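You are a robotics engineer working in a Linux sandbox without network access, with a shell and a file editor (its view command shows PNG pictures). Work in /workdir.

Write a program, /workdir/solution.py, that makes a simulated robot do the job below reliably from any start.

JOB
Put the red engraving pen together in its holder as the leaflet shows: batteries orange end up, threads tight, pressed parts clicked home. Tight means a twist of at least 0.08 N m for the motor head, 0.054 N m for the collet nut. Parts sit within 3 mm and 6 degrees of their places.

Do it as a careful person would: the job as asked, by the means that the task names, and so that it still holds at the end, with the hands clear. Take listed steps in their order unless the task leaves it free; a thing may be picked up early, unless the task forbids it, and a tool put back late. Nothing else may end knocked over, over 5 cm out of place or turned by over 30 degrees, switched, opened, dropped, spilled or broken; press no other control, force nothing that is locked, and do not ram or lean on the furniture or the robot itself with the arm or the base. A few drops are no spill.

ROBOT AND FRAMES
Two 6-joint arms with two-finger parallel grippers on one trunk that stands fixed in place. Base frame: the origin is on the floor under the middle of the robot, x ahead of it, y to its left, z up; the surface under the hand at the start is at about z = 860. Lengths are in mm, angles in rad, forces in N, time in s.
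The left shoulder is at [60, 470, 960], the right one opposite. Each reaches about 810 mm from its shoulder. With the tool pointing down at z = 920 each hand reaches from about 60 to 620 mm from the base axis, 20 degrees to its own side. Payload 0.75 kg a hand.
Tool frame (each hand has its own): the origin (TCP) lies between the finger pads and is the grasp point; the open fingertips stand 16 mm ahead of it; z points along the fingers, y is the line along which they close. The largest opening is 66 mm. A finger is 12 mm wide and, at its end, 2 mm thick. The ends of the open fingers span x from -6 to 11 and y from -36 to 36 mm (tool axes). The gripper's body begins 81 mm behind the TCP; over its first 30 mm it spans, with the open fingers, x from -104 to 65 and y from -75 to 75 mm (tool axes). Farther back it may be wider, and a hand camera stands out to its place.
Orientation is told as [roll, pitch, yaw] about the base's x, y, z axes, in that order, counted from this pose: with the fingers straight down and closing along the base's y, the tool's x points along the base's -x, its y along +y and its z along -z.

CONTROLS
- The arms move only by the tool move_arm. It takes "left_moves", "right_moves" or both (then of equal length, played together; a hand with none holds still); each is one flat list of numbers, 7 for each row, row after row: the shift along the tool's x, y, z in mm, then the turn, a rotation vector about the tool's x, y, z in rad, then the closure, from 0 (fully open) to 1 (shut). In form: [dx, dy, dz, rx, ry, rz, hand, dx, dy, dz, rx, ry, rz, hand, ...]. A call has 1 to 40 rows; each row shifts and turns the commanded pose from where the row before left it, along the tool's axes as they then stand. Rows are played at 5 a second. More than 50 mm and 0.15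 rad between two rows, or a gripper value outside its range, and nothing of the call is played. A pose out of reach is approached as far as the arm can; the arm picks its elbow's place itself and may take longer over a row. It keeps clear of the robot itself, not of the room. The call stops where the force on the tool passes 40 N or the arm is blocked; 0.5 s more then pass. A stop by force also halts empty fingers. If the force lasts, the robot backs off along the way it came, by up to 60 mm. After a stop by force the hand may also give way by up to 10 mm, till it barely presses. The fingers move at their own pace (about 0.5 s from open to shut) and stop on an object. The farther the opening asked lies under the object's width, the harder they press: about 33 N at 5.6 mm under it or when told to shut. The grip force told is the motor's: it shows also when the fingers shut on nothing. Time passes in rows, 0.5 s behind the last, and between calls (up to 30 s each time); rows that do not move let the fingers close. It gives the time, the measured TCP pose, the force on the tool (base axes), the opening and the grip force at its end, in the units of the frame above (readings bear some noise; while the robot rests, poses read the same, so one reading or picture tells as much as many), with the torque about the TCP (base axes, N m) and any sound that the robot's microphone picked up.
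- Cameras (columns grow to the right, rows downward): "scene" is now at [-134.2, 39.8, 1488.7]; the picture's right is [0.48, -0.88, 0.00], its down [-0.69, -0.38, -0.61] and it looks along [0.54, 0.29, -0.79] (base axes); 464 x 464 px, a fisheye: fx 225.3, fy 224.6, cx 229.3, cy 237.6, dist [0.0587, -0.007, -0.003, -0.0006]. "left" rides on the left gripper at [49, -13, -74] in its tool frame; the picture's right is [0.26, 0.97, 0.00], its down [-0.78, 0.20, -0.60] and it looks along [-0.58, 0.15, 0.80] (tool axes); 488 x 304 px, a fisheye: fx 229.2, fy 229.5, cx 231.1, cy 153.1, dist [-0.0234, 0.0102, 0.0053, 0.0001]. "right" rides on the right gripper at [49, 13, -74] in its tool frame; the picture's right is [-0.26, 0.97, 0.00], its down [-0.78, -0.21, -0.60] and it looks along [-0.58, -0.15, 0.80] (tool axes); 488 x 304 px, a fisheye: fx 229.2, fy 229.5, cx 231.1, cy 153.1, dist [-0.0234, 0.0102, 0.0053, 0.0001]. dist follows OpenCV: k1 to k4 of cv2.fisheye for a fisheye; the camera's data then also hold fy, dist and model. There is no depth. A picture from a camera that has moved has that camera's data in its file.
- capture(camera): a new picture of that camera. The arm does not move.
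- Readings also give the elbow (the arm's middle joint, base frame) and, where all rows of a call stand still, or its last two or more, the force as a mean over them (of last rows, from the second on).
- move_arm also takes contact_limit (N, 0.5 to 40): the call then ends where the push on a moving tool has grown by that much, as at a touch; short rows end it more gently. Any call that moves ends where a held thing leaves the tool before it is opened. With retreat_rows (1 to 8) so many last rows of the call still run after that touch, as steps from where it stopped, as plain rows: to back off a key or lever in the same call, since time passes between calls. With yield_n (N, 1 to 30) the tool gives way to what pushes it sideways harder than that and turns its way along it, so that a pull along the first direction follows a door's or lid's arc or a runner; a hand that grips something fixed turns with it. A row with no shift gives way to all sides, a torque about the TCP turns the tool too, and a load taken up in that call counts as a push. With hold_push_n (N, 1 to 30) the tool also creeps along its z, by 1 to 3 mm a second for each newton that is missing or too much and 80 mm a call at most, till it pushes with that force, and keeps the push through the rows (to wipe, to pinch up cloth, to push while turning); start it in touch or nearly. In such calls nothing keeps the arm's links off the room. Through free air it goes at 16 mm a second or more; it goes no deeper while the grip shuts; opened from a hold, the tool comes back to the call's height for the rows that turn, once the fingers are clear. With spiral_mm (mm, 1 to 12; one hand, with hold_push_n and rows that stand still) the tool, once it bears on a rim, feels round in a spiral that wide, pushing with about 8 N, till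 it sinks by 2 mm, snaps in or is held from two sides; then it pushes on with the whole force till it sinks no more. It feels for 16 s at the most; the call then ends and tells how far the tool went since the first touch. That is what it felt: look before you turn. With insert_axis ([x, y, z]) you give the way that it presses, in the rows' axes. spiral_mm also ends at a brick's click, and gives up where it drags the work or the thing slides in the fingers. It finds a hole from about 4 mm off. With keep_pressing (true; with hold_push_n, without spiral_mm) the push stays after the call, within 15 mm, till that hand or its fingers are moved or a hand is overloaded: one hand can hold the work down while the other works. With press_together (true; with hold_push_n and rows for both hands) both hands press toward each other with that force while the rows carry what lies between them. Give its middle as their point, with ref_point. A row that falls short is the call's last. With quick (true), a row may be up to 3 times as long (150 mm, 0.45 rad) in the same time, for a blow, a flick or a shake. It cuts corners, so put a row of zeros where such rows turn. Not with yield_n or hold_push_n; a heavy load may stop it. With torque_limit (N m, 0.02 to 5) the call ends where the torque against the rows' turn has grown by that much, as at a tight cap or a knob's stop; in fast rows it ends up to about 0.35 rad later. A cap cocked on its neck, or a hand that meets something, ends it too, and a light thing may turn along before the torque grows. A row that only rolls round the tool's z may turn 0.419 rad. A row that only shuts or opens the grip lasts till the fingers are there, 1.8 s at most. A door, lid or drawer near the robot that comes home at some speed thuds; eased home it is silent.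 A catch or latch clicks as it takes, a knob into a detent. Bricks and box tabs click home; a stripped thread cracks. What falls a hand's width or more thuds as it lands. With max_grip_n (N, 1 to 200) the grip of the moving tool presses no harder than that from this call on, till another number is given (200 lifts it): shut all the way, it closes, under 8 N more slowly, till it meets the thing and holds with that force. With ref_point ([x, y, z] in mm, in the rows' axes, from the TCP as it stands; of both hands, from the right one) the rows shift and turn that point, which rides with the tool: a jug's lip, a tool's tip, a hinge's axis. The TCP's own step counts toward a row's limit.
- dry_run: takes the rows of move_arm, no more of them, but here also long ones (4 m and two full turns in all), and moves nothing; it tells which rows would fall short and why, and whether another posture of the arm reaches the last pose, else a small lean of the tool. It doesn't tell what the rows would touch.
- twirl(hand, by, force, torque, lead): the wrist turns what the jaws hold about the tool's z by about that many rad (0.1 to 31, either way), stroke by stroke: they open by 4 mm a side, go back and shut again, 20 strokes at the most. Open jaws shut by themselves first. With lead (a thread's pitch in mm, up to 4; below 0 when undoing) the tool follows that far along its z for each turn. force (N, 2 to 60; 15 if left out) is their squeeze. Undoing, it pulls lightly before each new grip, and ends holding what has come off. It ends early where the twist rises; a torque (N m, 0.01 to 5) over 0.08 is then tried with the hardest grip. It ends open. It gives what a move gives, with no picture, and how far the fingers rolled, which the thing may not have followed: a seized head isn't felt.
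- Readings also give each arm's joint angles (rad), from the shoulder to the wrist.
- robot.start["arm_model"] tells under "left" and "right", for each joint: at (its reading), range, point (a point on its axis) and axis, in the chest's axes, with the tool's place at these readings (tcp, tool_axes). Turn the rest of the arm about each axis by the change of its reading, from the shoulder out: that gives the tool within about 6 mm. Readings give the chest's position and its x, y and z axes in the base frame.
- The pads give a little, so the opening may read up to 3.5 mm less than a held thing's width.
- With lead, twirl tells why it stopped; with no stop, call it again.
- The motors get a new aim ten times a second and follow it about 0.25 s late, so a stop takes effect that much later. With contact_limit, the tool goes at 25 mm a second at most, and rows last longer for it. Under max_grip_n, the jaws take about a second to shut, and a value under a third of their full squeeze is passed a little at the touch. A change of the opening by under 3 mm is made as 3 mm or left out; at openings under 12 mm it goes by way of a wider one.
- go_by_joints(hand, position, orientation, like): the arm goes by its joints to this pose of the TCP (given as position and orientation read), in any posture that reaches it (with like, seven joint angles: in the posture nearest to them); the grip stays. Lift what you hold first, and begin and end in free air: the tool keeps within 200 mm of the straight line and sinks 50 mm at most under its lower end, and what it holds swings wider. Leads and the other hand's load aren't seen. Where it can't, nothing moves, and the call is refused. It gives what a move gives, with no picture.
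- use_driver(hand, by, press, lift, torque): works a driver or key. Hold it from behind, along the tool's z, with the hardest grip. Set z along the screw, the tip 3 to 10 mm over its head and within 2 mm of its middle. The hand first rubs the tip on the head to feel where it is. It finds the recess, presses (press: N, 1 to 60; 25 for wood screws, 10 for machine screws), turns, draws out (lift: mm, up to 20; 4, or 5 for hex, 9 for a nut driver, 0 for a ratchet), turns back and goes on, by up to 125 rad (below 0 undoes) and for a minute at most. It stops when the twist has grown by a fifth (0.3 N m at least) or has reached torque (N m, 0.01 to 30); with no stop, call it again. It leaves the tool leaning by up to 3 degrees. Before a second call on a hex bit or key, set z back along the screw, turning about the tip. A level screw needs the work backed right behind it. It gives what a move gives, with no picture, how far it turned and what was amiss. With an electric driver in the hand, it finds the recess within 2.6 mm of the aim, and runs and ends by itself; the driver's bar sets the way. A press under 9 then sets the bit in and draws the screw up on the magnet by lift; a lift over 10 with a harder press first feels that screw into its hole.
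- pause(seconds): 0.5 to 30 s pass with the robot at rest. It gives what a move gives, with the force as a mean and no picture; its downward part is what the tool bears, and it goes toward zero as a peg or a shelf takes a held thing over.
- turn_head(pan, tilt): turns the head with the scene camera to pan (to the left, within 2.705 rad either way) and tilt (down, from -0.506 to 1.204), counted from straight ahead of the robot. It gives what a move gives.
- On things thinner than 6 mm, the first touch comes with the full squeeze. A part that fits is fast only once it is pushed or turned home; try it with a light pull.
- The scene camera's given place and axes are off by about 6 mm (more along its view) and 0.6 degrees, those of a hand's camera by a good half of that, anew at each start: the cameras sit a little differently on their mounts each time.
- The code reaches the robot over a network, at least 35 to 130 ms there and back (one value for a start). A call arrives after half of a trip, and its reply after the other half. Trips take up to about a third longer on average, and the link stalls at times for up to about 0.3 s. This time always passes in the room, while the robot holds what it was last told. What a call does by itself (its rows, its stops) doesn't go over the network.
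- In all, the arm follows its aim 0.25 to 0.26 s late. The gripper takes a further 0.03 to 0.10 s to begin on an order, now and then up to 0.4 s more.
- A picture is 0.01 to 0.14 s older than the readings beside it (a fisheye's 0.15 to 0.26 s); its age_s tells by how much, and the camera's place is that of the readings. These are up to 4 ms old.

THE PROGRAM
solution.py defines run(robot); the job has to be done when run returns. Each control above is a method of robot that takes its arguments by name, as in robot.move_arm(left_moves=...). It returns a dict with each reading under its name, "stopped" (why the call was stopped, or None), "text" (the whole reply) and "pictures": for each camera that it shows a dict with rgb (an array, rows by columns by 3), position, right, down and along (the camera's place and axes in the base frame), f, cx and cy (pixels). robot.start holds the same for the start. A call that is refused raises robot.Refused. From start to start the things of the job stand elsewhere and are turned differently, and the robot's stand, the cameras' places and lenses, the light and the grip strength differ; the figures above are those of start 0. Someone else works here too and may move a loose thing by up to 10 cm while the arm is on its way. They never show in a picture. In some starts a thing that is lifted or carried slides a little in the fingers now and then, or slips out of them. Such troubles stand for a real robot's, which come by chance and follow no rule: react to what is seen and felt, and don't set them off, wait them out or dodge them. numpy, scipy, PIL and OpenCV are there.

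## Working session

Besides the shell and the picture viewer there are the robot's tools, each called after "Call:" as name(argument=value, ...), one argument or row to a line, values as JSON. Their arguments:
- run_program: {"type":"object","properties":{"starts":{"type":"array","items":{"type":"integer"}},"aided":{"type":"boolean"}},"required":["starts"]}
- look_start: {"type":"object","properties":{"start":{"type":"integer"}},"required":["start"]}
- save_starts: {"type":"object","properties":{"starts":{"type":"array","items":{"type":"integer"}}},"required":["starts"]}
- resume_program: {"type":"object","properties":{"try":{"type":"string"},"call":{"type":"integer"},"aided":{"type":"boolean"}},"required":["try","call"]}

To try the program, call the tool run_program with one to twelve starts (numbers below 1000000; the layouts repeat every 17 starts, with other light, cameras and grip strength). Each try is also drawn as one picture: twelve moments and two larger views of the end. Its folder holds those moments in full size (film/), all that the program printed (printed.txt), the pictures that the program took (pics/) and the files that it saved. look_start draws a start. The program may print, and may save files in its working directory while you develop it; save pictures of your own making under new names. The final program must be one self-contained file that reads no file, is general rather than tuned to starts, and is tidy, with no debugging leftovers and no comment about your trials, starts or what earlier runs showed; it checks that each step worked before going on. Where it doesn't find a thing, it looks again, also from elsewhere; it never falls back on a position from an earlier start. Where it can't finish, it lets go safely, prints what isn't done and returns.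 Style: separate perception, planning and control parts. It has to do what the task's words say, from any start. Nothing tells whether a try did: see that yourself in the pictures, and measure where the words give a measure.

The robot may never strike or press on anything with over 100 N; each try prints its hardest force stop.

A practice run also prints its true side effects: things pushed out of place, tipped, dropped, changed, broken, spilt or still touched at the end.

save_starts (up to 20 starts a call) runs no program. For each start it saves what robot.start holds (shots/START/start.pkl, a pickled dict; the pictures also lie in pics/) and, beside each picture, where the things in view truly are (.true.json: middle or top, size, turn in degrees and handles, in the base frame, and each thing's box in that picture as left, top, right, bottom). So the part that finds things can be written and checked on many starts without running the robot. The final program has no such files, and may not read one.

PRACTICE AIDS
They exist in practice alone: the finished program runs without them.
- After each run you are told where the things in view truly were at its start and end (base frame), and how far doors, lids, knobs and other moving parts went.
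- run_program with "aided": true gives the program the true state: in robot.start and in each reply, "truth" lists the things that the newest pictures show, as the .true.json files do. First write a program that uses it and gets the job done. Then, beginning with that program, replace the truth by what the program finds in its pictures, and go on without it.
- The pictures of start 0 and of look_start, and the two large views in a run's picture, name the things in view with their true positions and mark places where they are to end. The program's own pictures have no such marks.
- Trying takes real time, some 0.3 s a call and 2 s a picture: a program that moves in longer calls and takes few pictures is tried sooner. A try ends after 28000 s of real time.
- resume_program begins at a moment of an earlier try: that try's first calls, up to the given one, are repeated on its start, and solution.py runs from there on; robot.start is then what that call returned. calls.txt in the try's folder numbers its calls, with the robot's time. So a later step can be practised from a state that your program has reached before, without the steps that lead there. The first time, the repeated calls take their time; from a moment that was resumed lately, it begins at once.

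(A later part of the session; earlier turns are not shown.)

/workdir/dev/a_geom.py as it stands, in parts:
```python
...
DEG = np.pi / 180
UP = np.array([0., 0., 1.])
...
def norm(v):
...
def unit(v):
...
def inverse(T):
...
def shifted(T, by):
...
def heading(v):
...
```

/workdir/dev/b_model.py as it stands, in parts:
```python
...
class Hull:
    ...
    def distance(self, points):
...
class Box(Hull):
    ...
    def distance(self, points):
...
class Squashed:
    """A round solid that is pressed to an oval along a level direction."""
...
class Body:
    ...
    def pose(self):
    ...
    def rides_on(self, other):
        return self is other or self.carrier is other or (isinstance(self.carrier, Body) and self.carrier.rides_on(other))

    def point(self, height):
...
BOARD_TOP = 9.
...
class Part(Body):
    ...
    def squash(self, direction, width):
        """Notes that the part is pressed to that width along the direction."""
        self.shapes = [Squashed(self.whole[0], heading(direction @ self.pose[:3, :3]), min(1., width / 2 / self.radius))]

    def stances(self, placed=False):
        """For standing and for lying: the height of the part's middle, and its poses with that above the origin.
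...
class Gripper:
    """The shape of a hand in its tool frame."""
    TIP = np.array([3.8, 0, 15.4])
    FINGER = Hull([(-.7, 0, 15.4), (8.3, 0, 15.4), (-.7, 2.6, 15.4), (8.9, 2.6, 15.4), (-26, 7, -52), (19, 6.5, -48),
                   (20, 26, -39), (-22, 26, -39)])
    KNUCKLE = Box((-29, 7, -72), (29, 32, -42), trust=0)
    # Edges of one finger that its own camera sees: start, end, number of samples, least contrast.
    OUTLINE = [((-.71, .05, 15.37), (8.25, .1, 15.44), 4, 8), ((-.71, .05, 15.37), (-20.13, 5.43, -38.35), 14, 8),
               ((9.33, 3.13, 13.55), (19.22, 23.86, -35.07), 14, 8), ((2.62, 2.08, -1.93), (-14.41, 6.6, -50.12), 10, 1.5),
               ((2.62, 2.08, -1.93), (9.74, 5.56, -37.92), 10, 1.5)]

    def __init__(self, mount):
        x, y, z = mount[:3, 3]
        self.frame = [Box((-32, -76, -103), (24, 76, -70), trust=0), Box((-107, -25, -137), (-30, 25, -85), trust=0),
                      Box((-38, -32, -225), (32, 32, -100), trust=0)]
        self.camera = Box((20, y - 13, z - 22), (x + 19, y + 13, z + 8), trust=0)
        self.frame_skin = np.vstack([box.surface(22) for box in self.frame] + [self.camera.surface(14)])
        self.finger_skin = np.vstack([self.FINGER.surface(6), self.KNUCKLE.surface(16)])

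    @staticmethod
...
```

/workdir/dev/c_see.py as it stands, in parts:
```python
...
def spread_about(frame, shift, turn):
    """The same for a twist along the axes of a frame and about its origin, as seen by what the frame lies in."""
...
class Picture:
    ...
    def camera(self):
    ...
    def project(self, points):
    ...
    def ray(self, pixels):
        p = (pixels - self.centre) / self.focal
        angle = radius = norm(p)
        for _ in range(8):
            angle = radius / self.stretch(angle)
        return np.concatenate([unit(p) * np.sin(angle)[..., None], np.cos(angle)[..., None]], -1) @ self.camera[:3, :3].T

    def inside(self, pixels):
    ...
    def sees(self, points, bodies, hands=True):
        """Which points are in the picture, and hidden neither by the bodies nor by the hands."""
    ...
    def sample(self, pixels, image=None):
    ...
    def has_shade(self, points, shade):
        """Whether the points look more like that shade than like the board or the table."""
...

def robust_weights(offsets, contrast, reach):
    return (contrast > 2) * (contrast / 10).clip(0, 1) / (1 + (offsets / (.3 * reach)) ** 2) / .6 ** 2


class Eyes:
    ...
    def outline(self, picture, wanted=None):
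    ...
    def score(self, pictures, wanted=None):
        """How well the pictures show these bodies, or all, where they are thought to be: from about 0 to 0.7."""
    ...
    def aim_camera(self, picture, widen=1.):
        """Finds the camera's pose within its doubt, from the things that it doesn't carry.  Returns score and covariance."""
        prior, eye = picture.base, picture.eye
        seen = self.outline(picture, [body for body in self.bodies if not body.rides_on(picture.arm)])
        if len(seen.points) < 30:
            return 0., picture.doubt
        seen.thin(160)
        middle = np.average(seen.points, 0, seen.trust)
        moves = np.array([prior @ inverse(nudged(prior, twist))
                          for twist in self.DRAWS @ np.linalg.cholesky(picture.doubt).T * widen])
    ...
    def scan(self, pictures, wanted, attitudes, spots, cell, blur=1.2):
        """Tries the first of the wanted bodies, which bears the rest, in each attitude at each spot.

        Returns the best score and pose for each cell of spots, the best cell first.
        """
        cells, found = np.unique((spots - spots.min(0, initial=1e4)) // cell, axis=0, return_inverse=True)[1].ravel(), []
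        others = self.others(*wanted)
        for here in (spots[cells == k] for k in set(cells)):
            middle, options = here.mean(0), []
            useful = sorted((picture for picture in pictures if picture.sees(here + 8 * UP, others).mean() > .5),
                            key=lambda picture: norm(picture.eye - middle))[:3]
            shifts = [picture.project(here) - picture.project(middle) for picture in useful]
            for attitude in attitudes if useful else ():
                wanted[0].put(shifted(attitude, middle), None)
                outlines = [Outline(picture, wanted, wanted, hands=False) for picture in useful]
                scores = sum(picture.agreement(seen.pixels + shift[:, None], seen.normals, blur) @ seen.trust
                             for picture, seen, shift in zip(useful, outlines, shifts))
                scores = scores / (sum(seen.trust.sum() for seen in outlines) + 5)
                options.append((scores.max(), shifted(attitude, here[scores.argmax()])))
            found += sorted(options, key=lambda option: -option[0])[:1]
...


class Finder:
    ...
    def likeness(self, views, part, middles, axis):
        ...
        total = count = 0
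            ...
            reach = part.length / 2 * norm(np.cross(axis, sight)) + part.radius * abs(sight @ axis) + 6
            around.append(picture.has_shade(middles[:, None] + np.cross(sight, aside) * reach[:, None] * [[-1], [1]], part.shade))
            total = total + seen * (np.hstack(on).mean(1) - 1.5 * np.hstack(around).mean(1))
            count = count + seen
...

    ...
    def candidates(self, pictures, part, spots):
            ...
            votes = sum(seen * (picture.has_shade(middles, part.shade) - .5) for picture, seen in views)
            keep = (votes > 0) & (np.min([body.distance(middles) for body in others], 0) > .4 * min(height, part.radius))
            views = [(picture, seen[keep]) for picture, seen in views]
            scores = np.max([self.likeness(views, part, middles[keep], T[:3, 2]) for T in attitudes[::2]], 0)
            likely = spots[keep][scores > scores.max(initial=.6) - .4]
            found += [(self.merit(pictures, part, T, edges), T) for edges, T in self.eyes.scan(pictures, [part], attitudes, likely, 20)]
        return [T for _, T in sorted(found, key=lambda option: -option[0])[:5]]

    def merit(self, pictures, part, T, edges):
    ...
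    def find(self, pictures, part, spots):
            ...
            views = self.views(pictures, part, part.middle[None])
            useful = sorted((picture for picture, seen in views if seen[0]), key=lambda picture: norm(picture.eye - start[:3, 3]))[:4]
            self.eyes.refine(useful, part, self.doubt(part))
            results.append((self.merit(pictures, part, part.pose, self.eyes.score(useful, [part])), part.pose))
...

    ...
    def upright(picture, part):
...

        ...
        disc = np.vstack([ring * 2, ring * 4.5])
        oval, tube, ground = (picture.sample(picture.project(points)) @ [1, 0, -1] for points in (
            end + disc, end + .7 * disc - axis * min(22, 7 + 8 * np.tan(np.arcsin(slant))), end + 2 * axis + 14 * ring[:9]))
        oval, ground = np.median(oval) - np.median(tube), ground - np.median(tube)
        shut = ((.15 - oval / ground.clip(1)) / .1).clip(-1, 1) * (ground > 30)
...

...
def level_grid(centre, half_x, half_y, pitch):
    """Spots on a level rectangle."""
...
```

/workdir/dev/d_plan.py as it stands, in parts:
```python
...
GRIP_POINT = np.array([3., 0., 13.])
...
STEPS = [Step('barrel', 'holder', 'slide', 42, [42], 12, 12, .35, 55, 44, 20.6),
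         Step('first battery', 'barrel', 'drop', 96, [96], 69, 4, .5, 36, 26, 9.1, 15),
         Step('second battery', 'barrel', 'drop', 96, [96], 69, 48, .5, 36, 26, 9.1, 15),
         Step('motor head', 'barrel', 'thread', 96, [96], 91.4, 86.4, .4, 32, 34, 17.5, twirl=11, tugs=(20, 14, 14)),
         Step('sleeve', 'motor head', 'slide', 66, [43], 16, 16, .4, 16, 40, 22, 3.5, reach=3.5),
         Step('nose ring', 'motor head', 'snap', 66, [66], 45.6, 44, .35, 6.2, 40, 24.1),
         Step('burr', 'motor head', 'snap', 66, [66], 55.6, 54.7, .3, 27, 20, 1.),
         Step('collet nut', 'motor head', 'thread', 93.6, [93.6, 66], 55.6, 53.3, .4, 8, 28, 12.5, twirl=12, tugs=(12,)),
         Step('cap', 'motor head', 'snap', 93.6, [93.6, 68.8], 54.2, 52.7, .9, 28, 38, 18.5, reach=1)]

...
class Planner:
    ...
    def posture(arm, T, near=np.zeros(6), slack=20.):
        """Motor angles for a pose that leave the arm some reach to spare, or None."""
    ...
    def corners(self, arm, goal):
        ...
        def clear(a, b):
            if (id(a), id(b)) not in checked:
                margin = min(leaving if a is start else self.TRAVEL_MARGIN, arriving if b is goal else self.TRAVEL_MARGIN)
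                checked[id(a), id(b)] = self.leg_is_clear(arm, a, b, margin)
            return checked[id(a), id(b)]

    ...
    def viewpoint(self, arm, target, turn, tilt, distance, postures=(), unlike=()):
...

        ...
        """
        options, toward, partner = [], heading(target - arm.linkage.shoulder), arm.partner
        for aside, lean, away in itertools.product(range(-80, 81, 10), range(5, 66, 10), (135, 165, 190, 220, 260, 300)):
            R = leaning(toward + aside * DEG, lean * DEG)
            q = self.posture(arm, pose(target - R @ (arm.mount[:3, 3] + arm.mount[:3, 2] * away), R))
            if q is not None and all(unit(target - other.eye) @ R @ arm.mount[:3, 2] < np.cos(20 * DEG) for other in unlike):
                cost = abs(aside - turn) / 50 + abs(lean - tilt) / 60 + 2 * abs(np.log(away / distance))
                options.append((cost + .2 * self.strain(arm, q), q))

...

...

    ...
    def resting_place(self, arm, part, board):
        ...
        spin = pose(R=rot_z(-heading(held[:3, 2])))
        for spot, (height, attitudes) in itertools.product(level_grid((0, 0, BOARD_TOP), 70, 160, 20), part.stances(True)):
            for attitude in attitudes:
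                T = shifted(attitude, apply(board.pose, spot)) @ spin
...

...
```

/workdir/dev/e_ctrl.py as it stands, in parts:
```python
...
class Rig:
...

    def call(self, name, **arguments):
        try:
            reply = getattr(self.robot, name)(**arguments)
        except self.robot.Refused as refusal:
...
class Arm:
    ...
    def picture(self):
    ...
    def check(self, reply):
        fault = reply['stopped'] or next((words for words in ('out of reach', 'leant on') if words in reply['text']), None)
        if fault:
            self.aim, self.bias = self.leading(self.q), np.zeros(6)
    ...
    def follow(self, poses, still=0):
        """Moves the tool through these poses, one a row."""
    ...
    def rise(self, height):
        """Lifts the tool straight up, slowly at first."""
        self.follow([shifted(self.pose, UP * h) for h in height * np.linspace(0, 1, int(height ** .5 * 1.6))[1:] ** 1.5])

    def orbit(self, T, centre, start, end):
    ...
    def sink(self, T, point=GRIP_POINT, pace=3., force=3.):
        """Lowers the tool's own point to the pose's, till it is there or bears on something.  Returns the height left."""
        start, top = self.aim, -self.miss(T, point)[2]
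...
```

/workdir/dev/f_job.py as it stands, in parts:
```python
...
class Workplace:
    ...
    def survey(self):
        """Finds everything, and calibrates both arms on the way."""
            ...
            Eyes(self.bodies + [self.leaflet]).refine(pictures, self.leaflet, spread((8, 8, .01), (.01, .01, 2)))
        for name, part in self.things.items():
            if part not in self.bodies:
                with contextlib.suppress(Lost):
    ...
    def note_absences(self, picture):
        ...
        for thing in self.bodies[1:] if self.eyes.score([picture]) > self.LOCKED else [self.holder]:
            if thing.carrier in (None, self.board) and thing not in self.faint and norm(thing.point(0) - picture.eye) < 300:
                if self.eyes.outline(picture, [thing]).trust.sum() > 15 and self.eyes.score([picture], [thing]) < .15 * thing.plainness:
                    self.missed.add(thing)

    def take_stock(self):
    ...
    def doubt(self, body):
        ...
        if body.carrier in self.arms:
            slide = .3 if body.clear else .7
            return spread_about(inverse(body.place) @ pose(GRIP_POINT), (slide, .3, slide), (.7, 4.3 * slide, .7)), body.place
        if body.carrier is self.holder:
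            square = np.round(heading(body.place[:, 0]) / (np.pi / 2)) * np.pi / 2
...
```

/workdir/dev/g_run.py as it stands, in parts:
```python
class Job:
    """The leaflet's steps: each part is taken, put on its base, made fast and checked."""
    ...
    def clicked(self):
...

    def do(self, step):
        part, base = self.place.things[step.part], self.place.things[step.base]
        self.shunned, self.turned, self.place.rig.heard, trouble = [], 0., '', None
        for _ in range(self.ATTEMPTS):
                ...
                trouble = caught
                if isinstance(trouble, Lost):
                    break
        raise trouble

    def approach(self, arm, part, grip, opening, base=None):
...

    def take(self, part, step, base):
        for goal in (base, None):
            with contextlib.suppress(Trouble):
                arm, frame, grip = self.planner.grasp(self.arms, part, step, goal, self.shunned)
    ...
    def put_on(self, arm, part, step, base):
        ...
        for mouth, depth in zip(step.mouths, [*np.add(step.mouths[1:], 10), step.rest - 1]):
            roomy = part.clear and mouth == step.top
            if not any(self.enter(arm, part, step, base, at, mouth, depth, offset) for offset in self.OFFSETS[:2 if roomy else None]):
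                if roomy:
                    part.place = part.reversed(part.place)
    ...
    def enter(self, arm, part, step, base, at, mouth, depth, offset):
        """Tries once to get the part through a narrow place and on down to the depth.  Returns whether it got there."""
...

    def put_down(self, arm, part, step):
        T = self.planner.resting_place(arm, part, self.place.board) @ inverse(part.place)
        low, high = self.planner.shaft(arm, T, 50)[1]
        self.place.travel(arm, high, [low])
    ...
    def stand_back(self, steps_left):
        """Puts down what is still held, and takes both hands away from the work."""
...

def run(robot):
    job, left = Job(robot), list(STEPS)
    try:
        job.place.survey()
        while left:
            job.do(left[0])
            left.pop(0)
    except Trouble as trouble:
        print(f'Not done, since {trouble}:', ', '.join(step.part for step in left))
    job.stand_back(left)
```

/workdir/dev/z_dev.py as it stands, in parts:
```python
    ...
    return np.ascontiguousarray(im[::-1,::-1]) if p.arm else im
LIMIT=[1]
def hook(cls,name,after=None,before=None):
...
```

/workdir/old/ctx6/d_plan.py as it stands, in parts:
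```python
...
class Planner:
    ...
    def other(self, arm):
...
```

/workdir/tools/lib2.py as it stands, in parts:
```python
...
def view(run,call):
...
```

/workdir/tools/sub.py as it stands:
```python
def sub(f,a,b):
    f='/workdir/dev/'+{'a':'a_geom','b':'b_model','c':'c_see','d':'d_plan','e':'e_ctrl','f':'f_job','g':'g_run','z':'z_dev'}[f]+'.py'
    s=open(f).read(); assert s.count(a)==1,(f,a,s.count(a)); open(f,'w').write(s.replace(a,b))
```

```bash
cd /workdir && grep -A14 Traceback runs/055_start84/printed.txt runs/058_start101/printed.txt | grep -E "Error" | cut -c1-160; PYTHONPATH=tools python - <<'E'
from sub import sub
sub('b','''        return self is other or self.carrier is other or (isinstance(self.carrier, Body) and self.carrier.rides_on(other))
''','''        return other in (self, self.carrier) or (isinstance(self.carrier, Body) and self.carrier.rides_on(other))
''')
sub('b','''        self.shapes = [Squashed(self.whole[0], heading(direction @ self.pose[:3, :3]), min(1., width / 2 / self.radius))]
''','''        share = min(1., width / 2 / self.radius)
        self.shapes = [Squashed(self.whole[0], heading(direction @ self.pose[:3, :3]), share)]
''')
sub('b','''    OUTLINE = [((-.71, .05, 15.37), (8.25, .1, 15.44), 4, 8), ((-.71, .05, 15.37), (-20.13, 5.43, -38.35), 14, 8),
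               ((9.33, 3.13, 13.55), (19.22, 23.86, -35.07), 14, 8), ((2.62, 2.08, -1.93), (-14.41, 6.6, -50.12), 10, 1.5),
''','''    OUTLINE = [((-.71, .05, 15.37), (8.25, .1, 15.44), 4, 8),
               ((-.71, .05, 15.37), (-20.13, 5.43, -38.35), 14, 8),
               ((9.33, 3.13, 13.55), (19.22, 23.86, -35.07), 14, 8),
               ((2.62, 2.08, -1.93), (-14.41, 6.6, -50.12), 10, 1.5),
''')
sub('b','''    TIP = np.array([3.8, 0, 15.4])
''','')
sub('c','''        return np.concatenate([unit(p) * np.sin(angle)[..., None], np.cos(angle)[..., None]], -1) @ self.camera[:3, :3].T
''','''        local = np.concatenate([unit(p) * np.sin(angle)[..., None], np.cos(angle)[..., None]], -1)
        return local @ self.camera[:3, :3].T
''')
sub('c','''        """Finds the camera's pose within its doubt, from the things that it doesn't carry.  Returns score and covariance."""''',
'''        """Finds the camera's pose within its doubt, from things that it doesn't carry.  Returns score, covariance."""''')
sub('c','''        cells, found = np.unique((spots - spots.min(0, initial=1e4)) // cell, axis=0, return_inverse=True)[1].ravel(), []
        others = self.others(*wanted)
''','''        cells = np.unique((spots - spots.min(0, initial=1e4)) // cell, axis=0, return_inverse=True)[1].ravel()
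        others, found = self.others(*wanted), []
''')
sub('c','''            around.append(picture.has_shade(middles[:, None] + np.cross(sight, aside) * reach[:, None] * [[-1], [1]], part.shade))
''','''            beyond = middles[:, None] + np.cross(sight, aside) * reach[:, None] * [[-1], [1]]
            around.append(picture.has_shade(beyond, part.shade))
''')
sub('c','''            keep = (votes > 0) & (np.min([body.distance(middles) for body in others], 0) > .4 * min(height, part.radius))
''','''            room = np.min([body.distance(middles) for body in others], 0)
            keep = (votes > 0) & (room > .4 * min(height, part.radius))
''')
sub('c','''            found += [(self.merit(pictures, part, T, edges), T) for edges, T in self.eyes.scan(pictures, [part], attitudes, likely, 20)]
''','''            found += [(self.merit(pictures, part, T, edges), T)
                      for edges, T in self.eyes.scan(pictures, [part], attitudes, likely, 20)]
''')
sub('c','''            useful = sorted((picture for picture, seen in views if seen[0]), key=lambda picture: norm(picture.eye - start[:3, 3]))[:4]
''','''            useful = nearest([picture for picture, seen in views if seen[0]], start[:3, 3], 4)
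''')
sub('c','''            useful = sorted((picture for picture in pictures if picture.sees(here + 8 * UP, others).mean() > .5),
                            key=lambda picture: norm(picture.eye - middle))[:3]
''','''            useful = nearest([view for view in pictures if view.sees(here + 8 * UP, others).mean() > .5], middle, 3)
''')
sub('c','''def robust_weights(''','''def nearest(pictures, point, count):
    return sorted(pictures, key=lambda picture: norm(picture.eye - point))[:count]


def robust_weights(''')
sub('c','''        oval, tube, ground = (picture.sample(picture.project(points)) @ [1, 0, -1] for points in (
            end + disc, end + .7 * disc - axis * min(22, 7 + 8 * np.tan(np.arcsin(slant))), end + 2 * axis + 14 * ring[:9]))
''','''        back = min(22, 7 + 8 * np.tan(np.arcsin(slant)))
        oval, tube, ground = (picture.sample(picture.project(end + points)) @ [1, 0, -1]
                              for points in (disc, .7 * disc - axis * back, 2 * axis + 14 * ring[:9]))
''')
sub('d','''93.6, [93.6, 66], 55.6, 53.3, .4, 8, 28, 12.5, twirl=12, tugs=(12,)),''','''93.6, [93.6, 66], 55.6, 53.3, .4, 8, 28, 12.5,
              twirl=12, tugs=(12,)),''')
sub('d','''96, [96], 91.4, 86.4, .4, 32, 34, 17.5, twirl=11, tugs=(20, 14, 14)),''','''96, [96], 91.4, 86.4, .4, 32, 34, 17.5,
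              twirl=11, tugs=(20, 14, 14)),''')
sub('d','''                margin = min(leaving if a is start else self.TRAVEL_MARGIN, arriving if b is goal else self.TRAVEL_MARGIN)
''','''                margin = min(leaving if a is start else self.TRAVEL_MARGIN,
                             arriving if b is goal else self.TRAVEL_MARGIN)
''')
sub('d','''        options, toward, partner = [], heading(target - arm.linkage.shoulder), arm.partner
        for aside, lean, away in itertools.product(range(-80, 81, 10), range(5, 66, 10), (135, 165, 190, 220, 260, 300)):
''','''        options, toward, distances = [], heading(target - arm.linkage.shoulder), (135, 165, 190, 220, 260, 300)
        for aside, lean, away in itertools.product(range(-80, 81, 10), range(5, 66, 10), distances):
''')
sub('d','''            q = self.posture(arm, pose(target - R @ (arm.mount[:3, 3] + arm.mount[:3, 2] * away), R))
            if q is not None and all(unit(target - other.eye) @ R @ arm.mount[:3, 2] < np.cos(20 * DEG) for other in unlike):
''','''            along = R @ arm.mount[:3, 2]
            q = self.posture(arm, pose(target - R @ arm.mount[:3, 3] - along * away, R))
            if q is not None and all(unit(target - other.eye) @ along < np.cos(20 * DEG) for other in unlike):
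''')
sub('d','''        for spot, (height, attitudes) in itertools.product(level_grid((0, 0, BOARD_TOP), 70, 160, 20), part.stances(True)):
''','''        for spot, (_, attitudes) in itertools.product(level_grid((0, 0, BOARD_TOP), 70, 160, 20), part.stances(True)):
''')
sub('e','''        fault = reply['stopped'] or next((words for words in ('out of reach', 'leant on') if words in reply['text']), None)
''','''        """Raises trouble if the move was stopped, fell short or met something."""
        fault = reply['stopped'] or ', '.join(words for words in ('out of reach', 'leant on') if words in reply['text'])
''')
sub('e','''        self.follow([shifted(self.pose, UP * h) for h in height * np.linspace(0, 1, int(height ** .5 * 1.6))[1:] ** 1.5])
''','''        shares = np.linspace(0, 1, int(height ** .5 * 1.6))[1:] ** 1.5
        self.follow([shifted(self.pose, UP * height * share) for share in shares])
''')
sub('e','''        """Lowers the tool's own point to the pose's, till it is there or bears on something.  Returns the height left."""''',
'''        """Lowers the tool's own point to the pose's, or till it bears on something.  Returns the height left."""''')
sub('e','''    def call(self, name, **arguments):
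''','''    def call(self, name, **arguments):
        """Calls one of the robot's controls and returns the reply."""
''')
sub('f','''            if thing.carrier in (None, self.board) and thing not in self.faint and norm(thing.point(0) - picture.eye) < 300:
                if self.eyes.outline(picture, [thing]).trust.sum() > 15 and self.eyes.score([picture], [thing]) < .15 * thing.plainness:
                    self.missed.add(thing)
''','''            if (thing.carrier in (None, self.board) and thing not in self.faint
                    and norm(thing.point(0) - picture.eye) < 300
                    and self.eyes.outline(picture, [thing]).trust.sum() > 15
                    and self.eyes.score([picture], [thing]) < .15 * thing.plainness):
                self.missed.add(thing)
''')
sub('f','''            slide = .3 if body.clear else .7
            return spread_about(inverse(body.place) @ pose(GRIP_POINT), (slide, .3, slide), (.7, 4.3 * slide, .7)), body.place
''','''            pinch, slide = inverse(body.place) @ pose(GRIP_POINT), .3 if body.clear else .7
            return spread_about(pinch, (slide, .3, slide), (.7, 4.3 * slide, .7)), body.place
''')
sub('f','''        for name, part in self.things.items():
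            if part not in self.bodies:''','''        for part in self.things.values():
            if part not in self.bodies:''')
sub('g','''            if not any(self.enter(arm, part, step, base, at, mouth, depth, offset) for offset in self.OFFSETS[:2 if roomy else None]):
''','''            offsets = self.OFFSETS[:2] if roomy else self.OFFSETS
            if not any(self.enter(arm, part, step, base, at, mouth, depth, offset) for offset in offsets):
''')
sub('g','''            roomy = part.clear and mouth == step.top
''','''            # The cap has ample room over the burr; if it sticks there, it is held with its shut end down.
            roomy = part.clear and mouth == step.top
''')
sub('g','''    def do(self, step):
''','''    def do(self, step):
        """Does one step.  After trouble it gets clear and goes on from wherever the part then is."""
''')
sub('g','''                if isinstance(trouble, Lost):
                    break
''','''                if isinstance(trouble, Lost):
                    break
                print(f'Trouble with the {part.name}: {trouble}.')
''')
sub('g','''    def take(self, part, step, base):
''','''    def take(self, part, step, base):
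        """Picks the part up, if possible with a grip that also serves to put it on."""
''')
sub('g','''    def put_down(self, arm, part, step):
''','''    def put_down(self, arm, part, step):
        """Sets the held part down on a free spot of the board."""
''')
sub('g','''def run(robot):
    job, left = Job(robot), list(STEPS)
    try:
        job.place.survey()
        while left:
            job.do(left[0])
            left.pop(0)
    except Trouble as trouble:
        print(f'Not done, since {trouble}:', ', '.join(step.part for step in left))
    job.stand_back(left)
''','''def run(robot):
    """Does the job.  Whatever ends it early, the hands let go and stand back."""
    job, left = Job(robot), list(STEPS)
    try:
        job.place.survey()
        while left:
            job.do(left[0])
            print(f'The {left.pop(0).part} is in place' + (' and has clicked.' if job.clicked else '.'))
    except Exception as trouble:
        print(f'Not done ({trouble}):', ', '.join(step.part for step in left))
    job.stand_back(left)
''')
E
./mk && awk 'length>120{print FILENAME": "FNR": "length}' dev/[a-g]_*.py; cat pt pr ps
```

```text
#!/bin/sh
# pt RUN_start: troubles only
./pr $1 ${2:-130} | awk '/STEP/{st=$3} /heard: snap/{sn=sn" "st; next} /TROUBLE|!\[|Error|Not done|BAD|NO VIEW|STOCK|find_holder/{print "  s"st": "$0} /REFUSED/{r++} /END/{print "  snaps"sn", refused "r+0", "$0}'
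#!/bin/sh
# pr RUN[_startN] [width]
case $1 in *_*) d=$(printf %03d ${1%%_*})_start${1##*_};; *) d="$(printf %03d $1)_*";; esac
cat /workdir/runs/$d/printed.txt | tr -s ' ' | sed 's/\[ /[/g' | cut -c1-${2:-200}
#!/bin/sh
# ps RUN_start [width]: short summary of a log
./pr $1 ${2:-150} | grep -E 'STEP|TROUBLE|REFUSED|!\[|orient|END|Error|Not done|BAD|NO VIEW|grasp|find|STOCK' | sed 's/; nothing moved//'
```

```bash
cd /workdir && tail -n 6 runs/055_start84/printed.txt runs/058_start101/printed.txt | grep -E "Error" ; sed -i 's/^LIMIT=\[1\]/LIMIT=[1]/' dev/z_dev.py; cat dev/dev.py; ./mk dev
```

```text
    if LIMIT[0]<0: raise RuntimeError('too many troubles')
RuntimeError: too many troubles
    if LIMIT[0]<0: raise RuntimeError('too many troubles')
RuntimeError: too many troubles
LIMIT[0]=4
```

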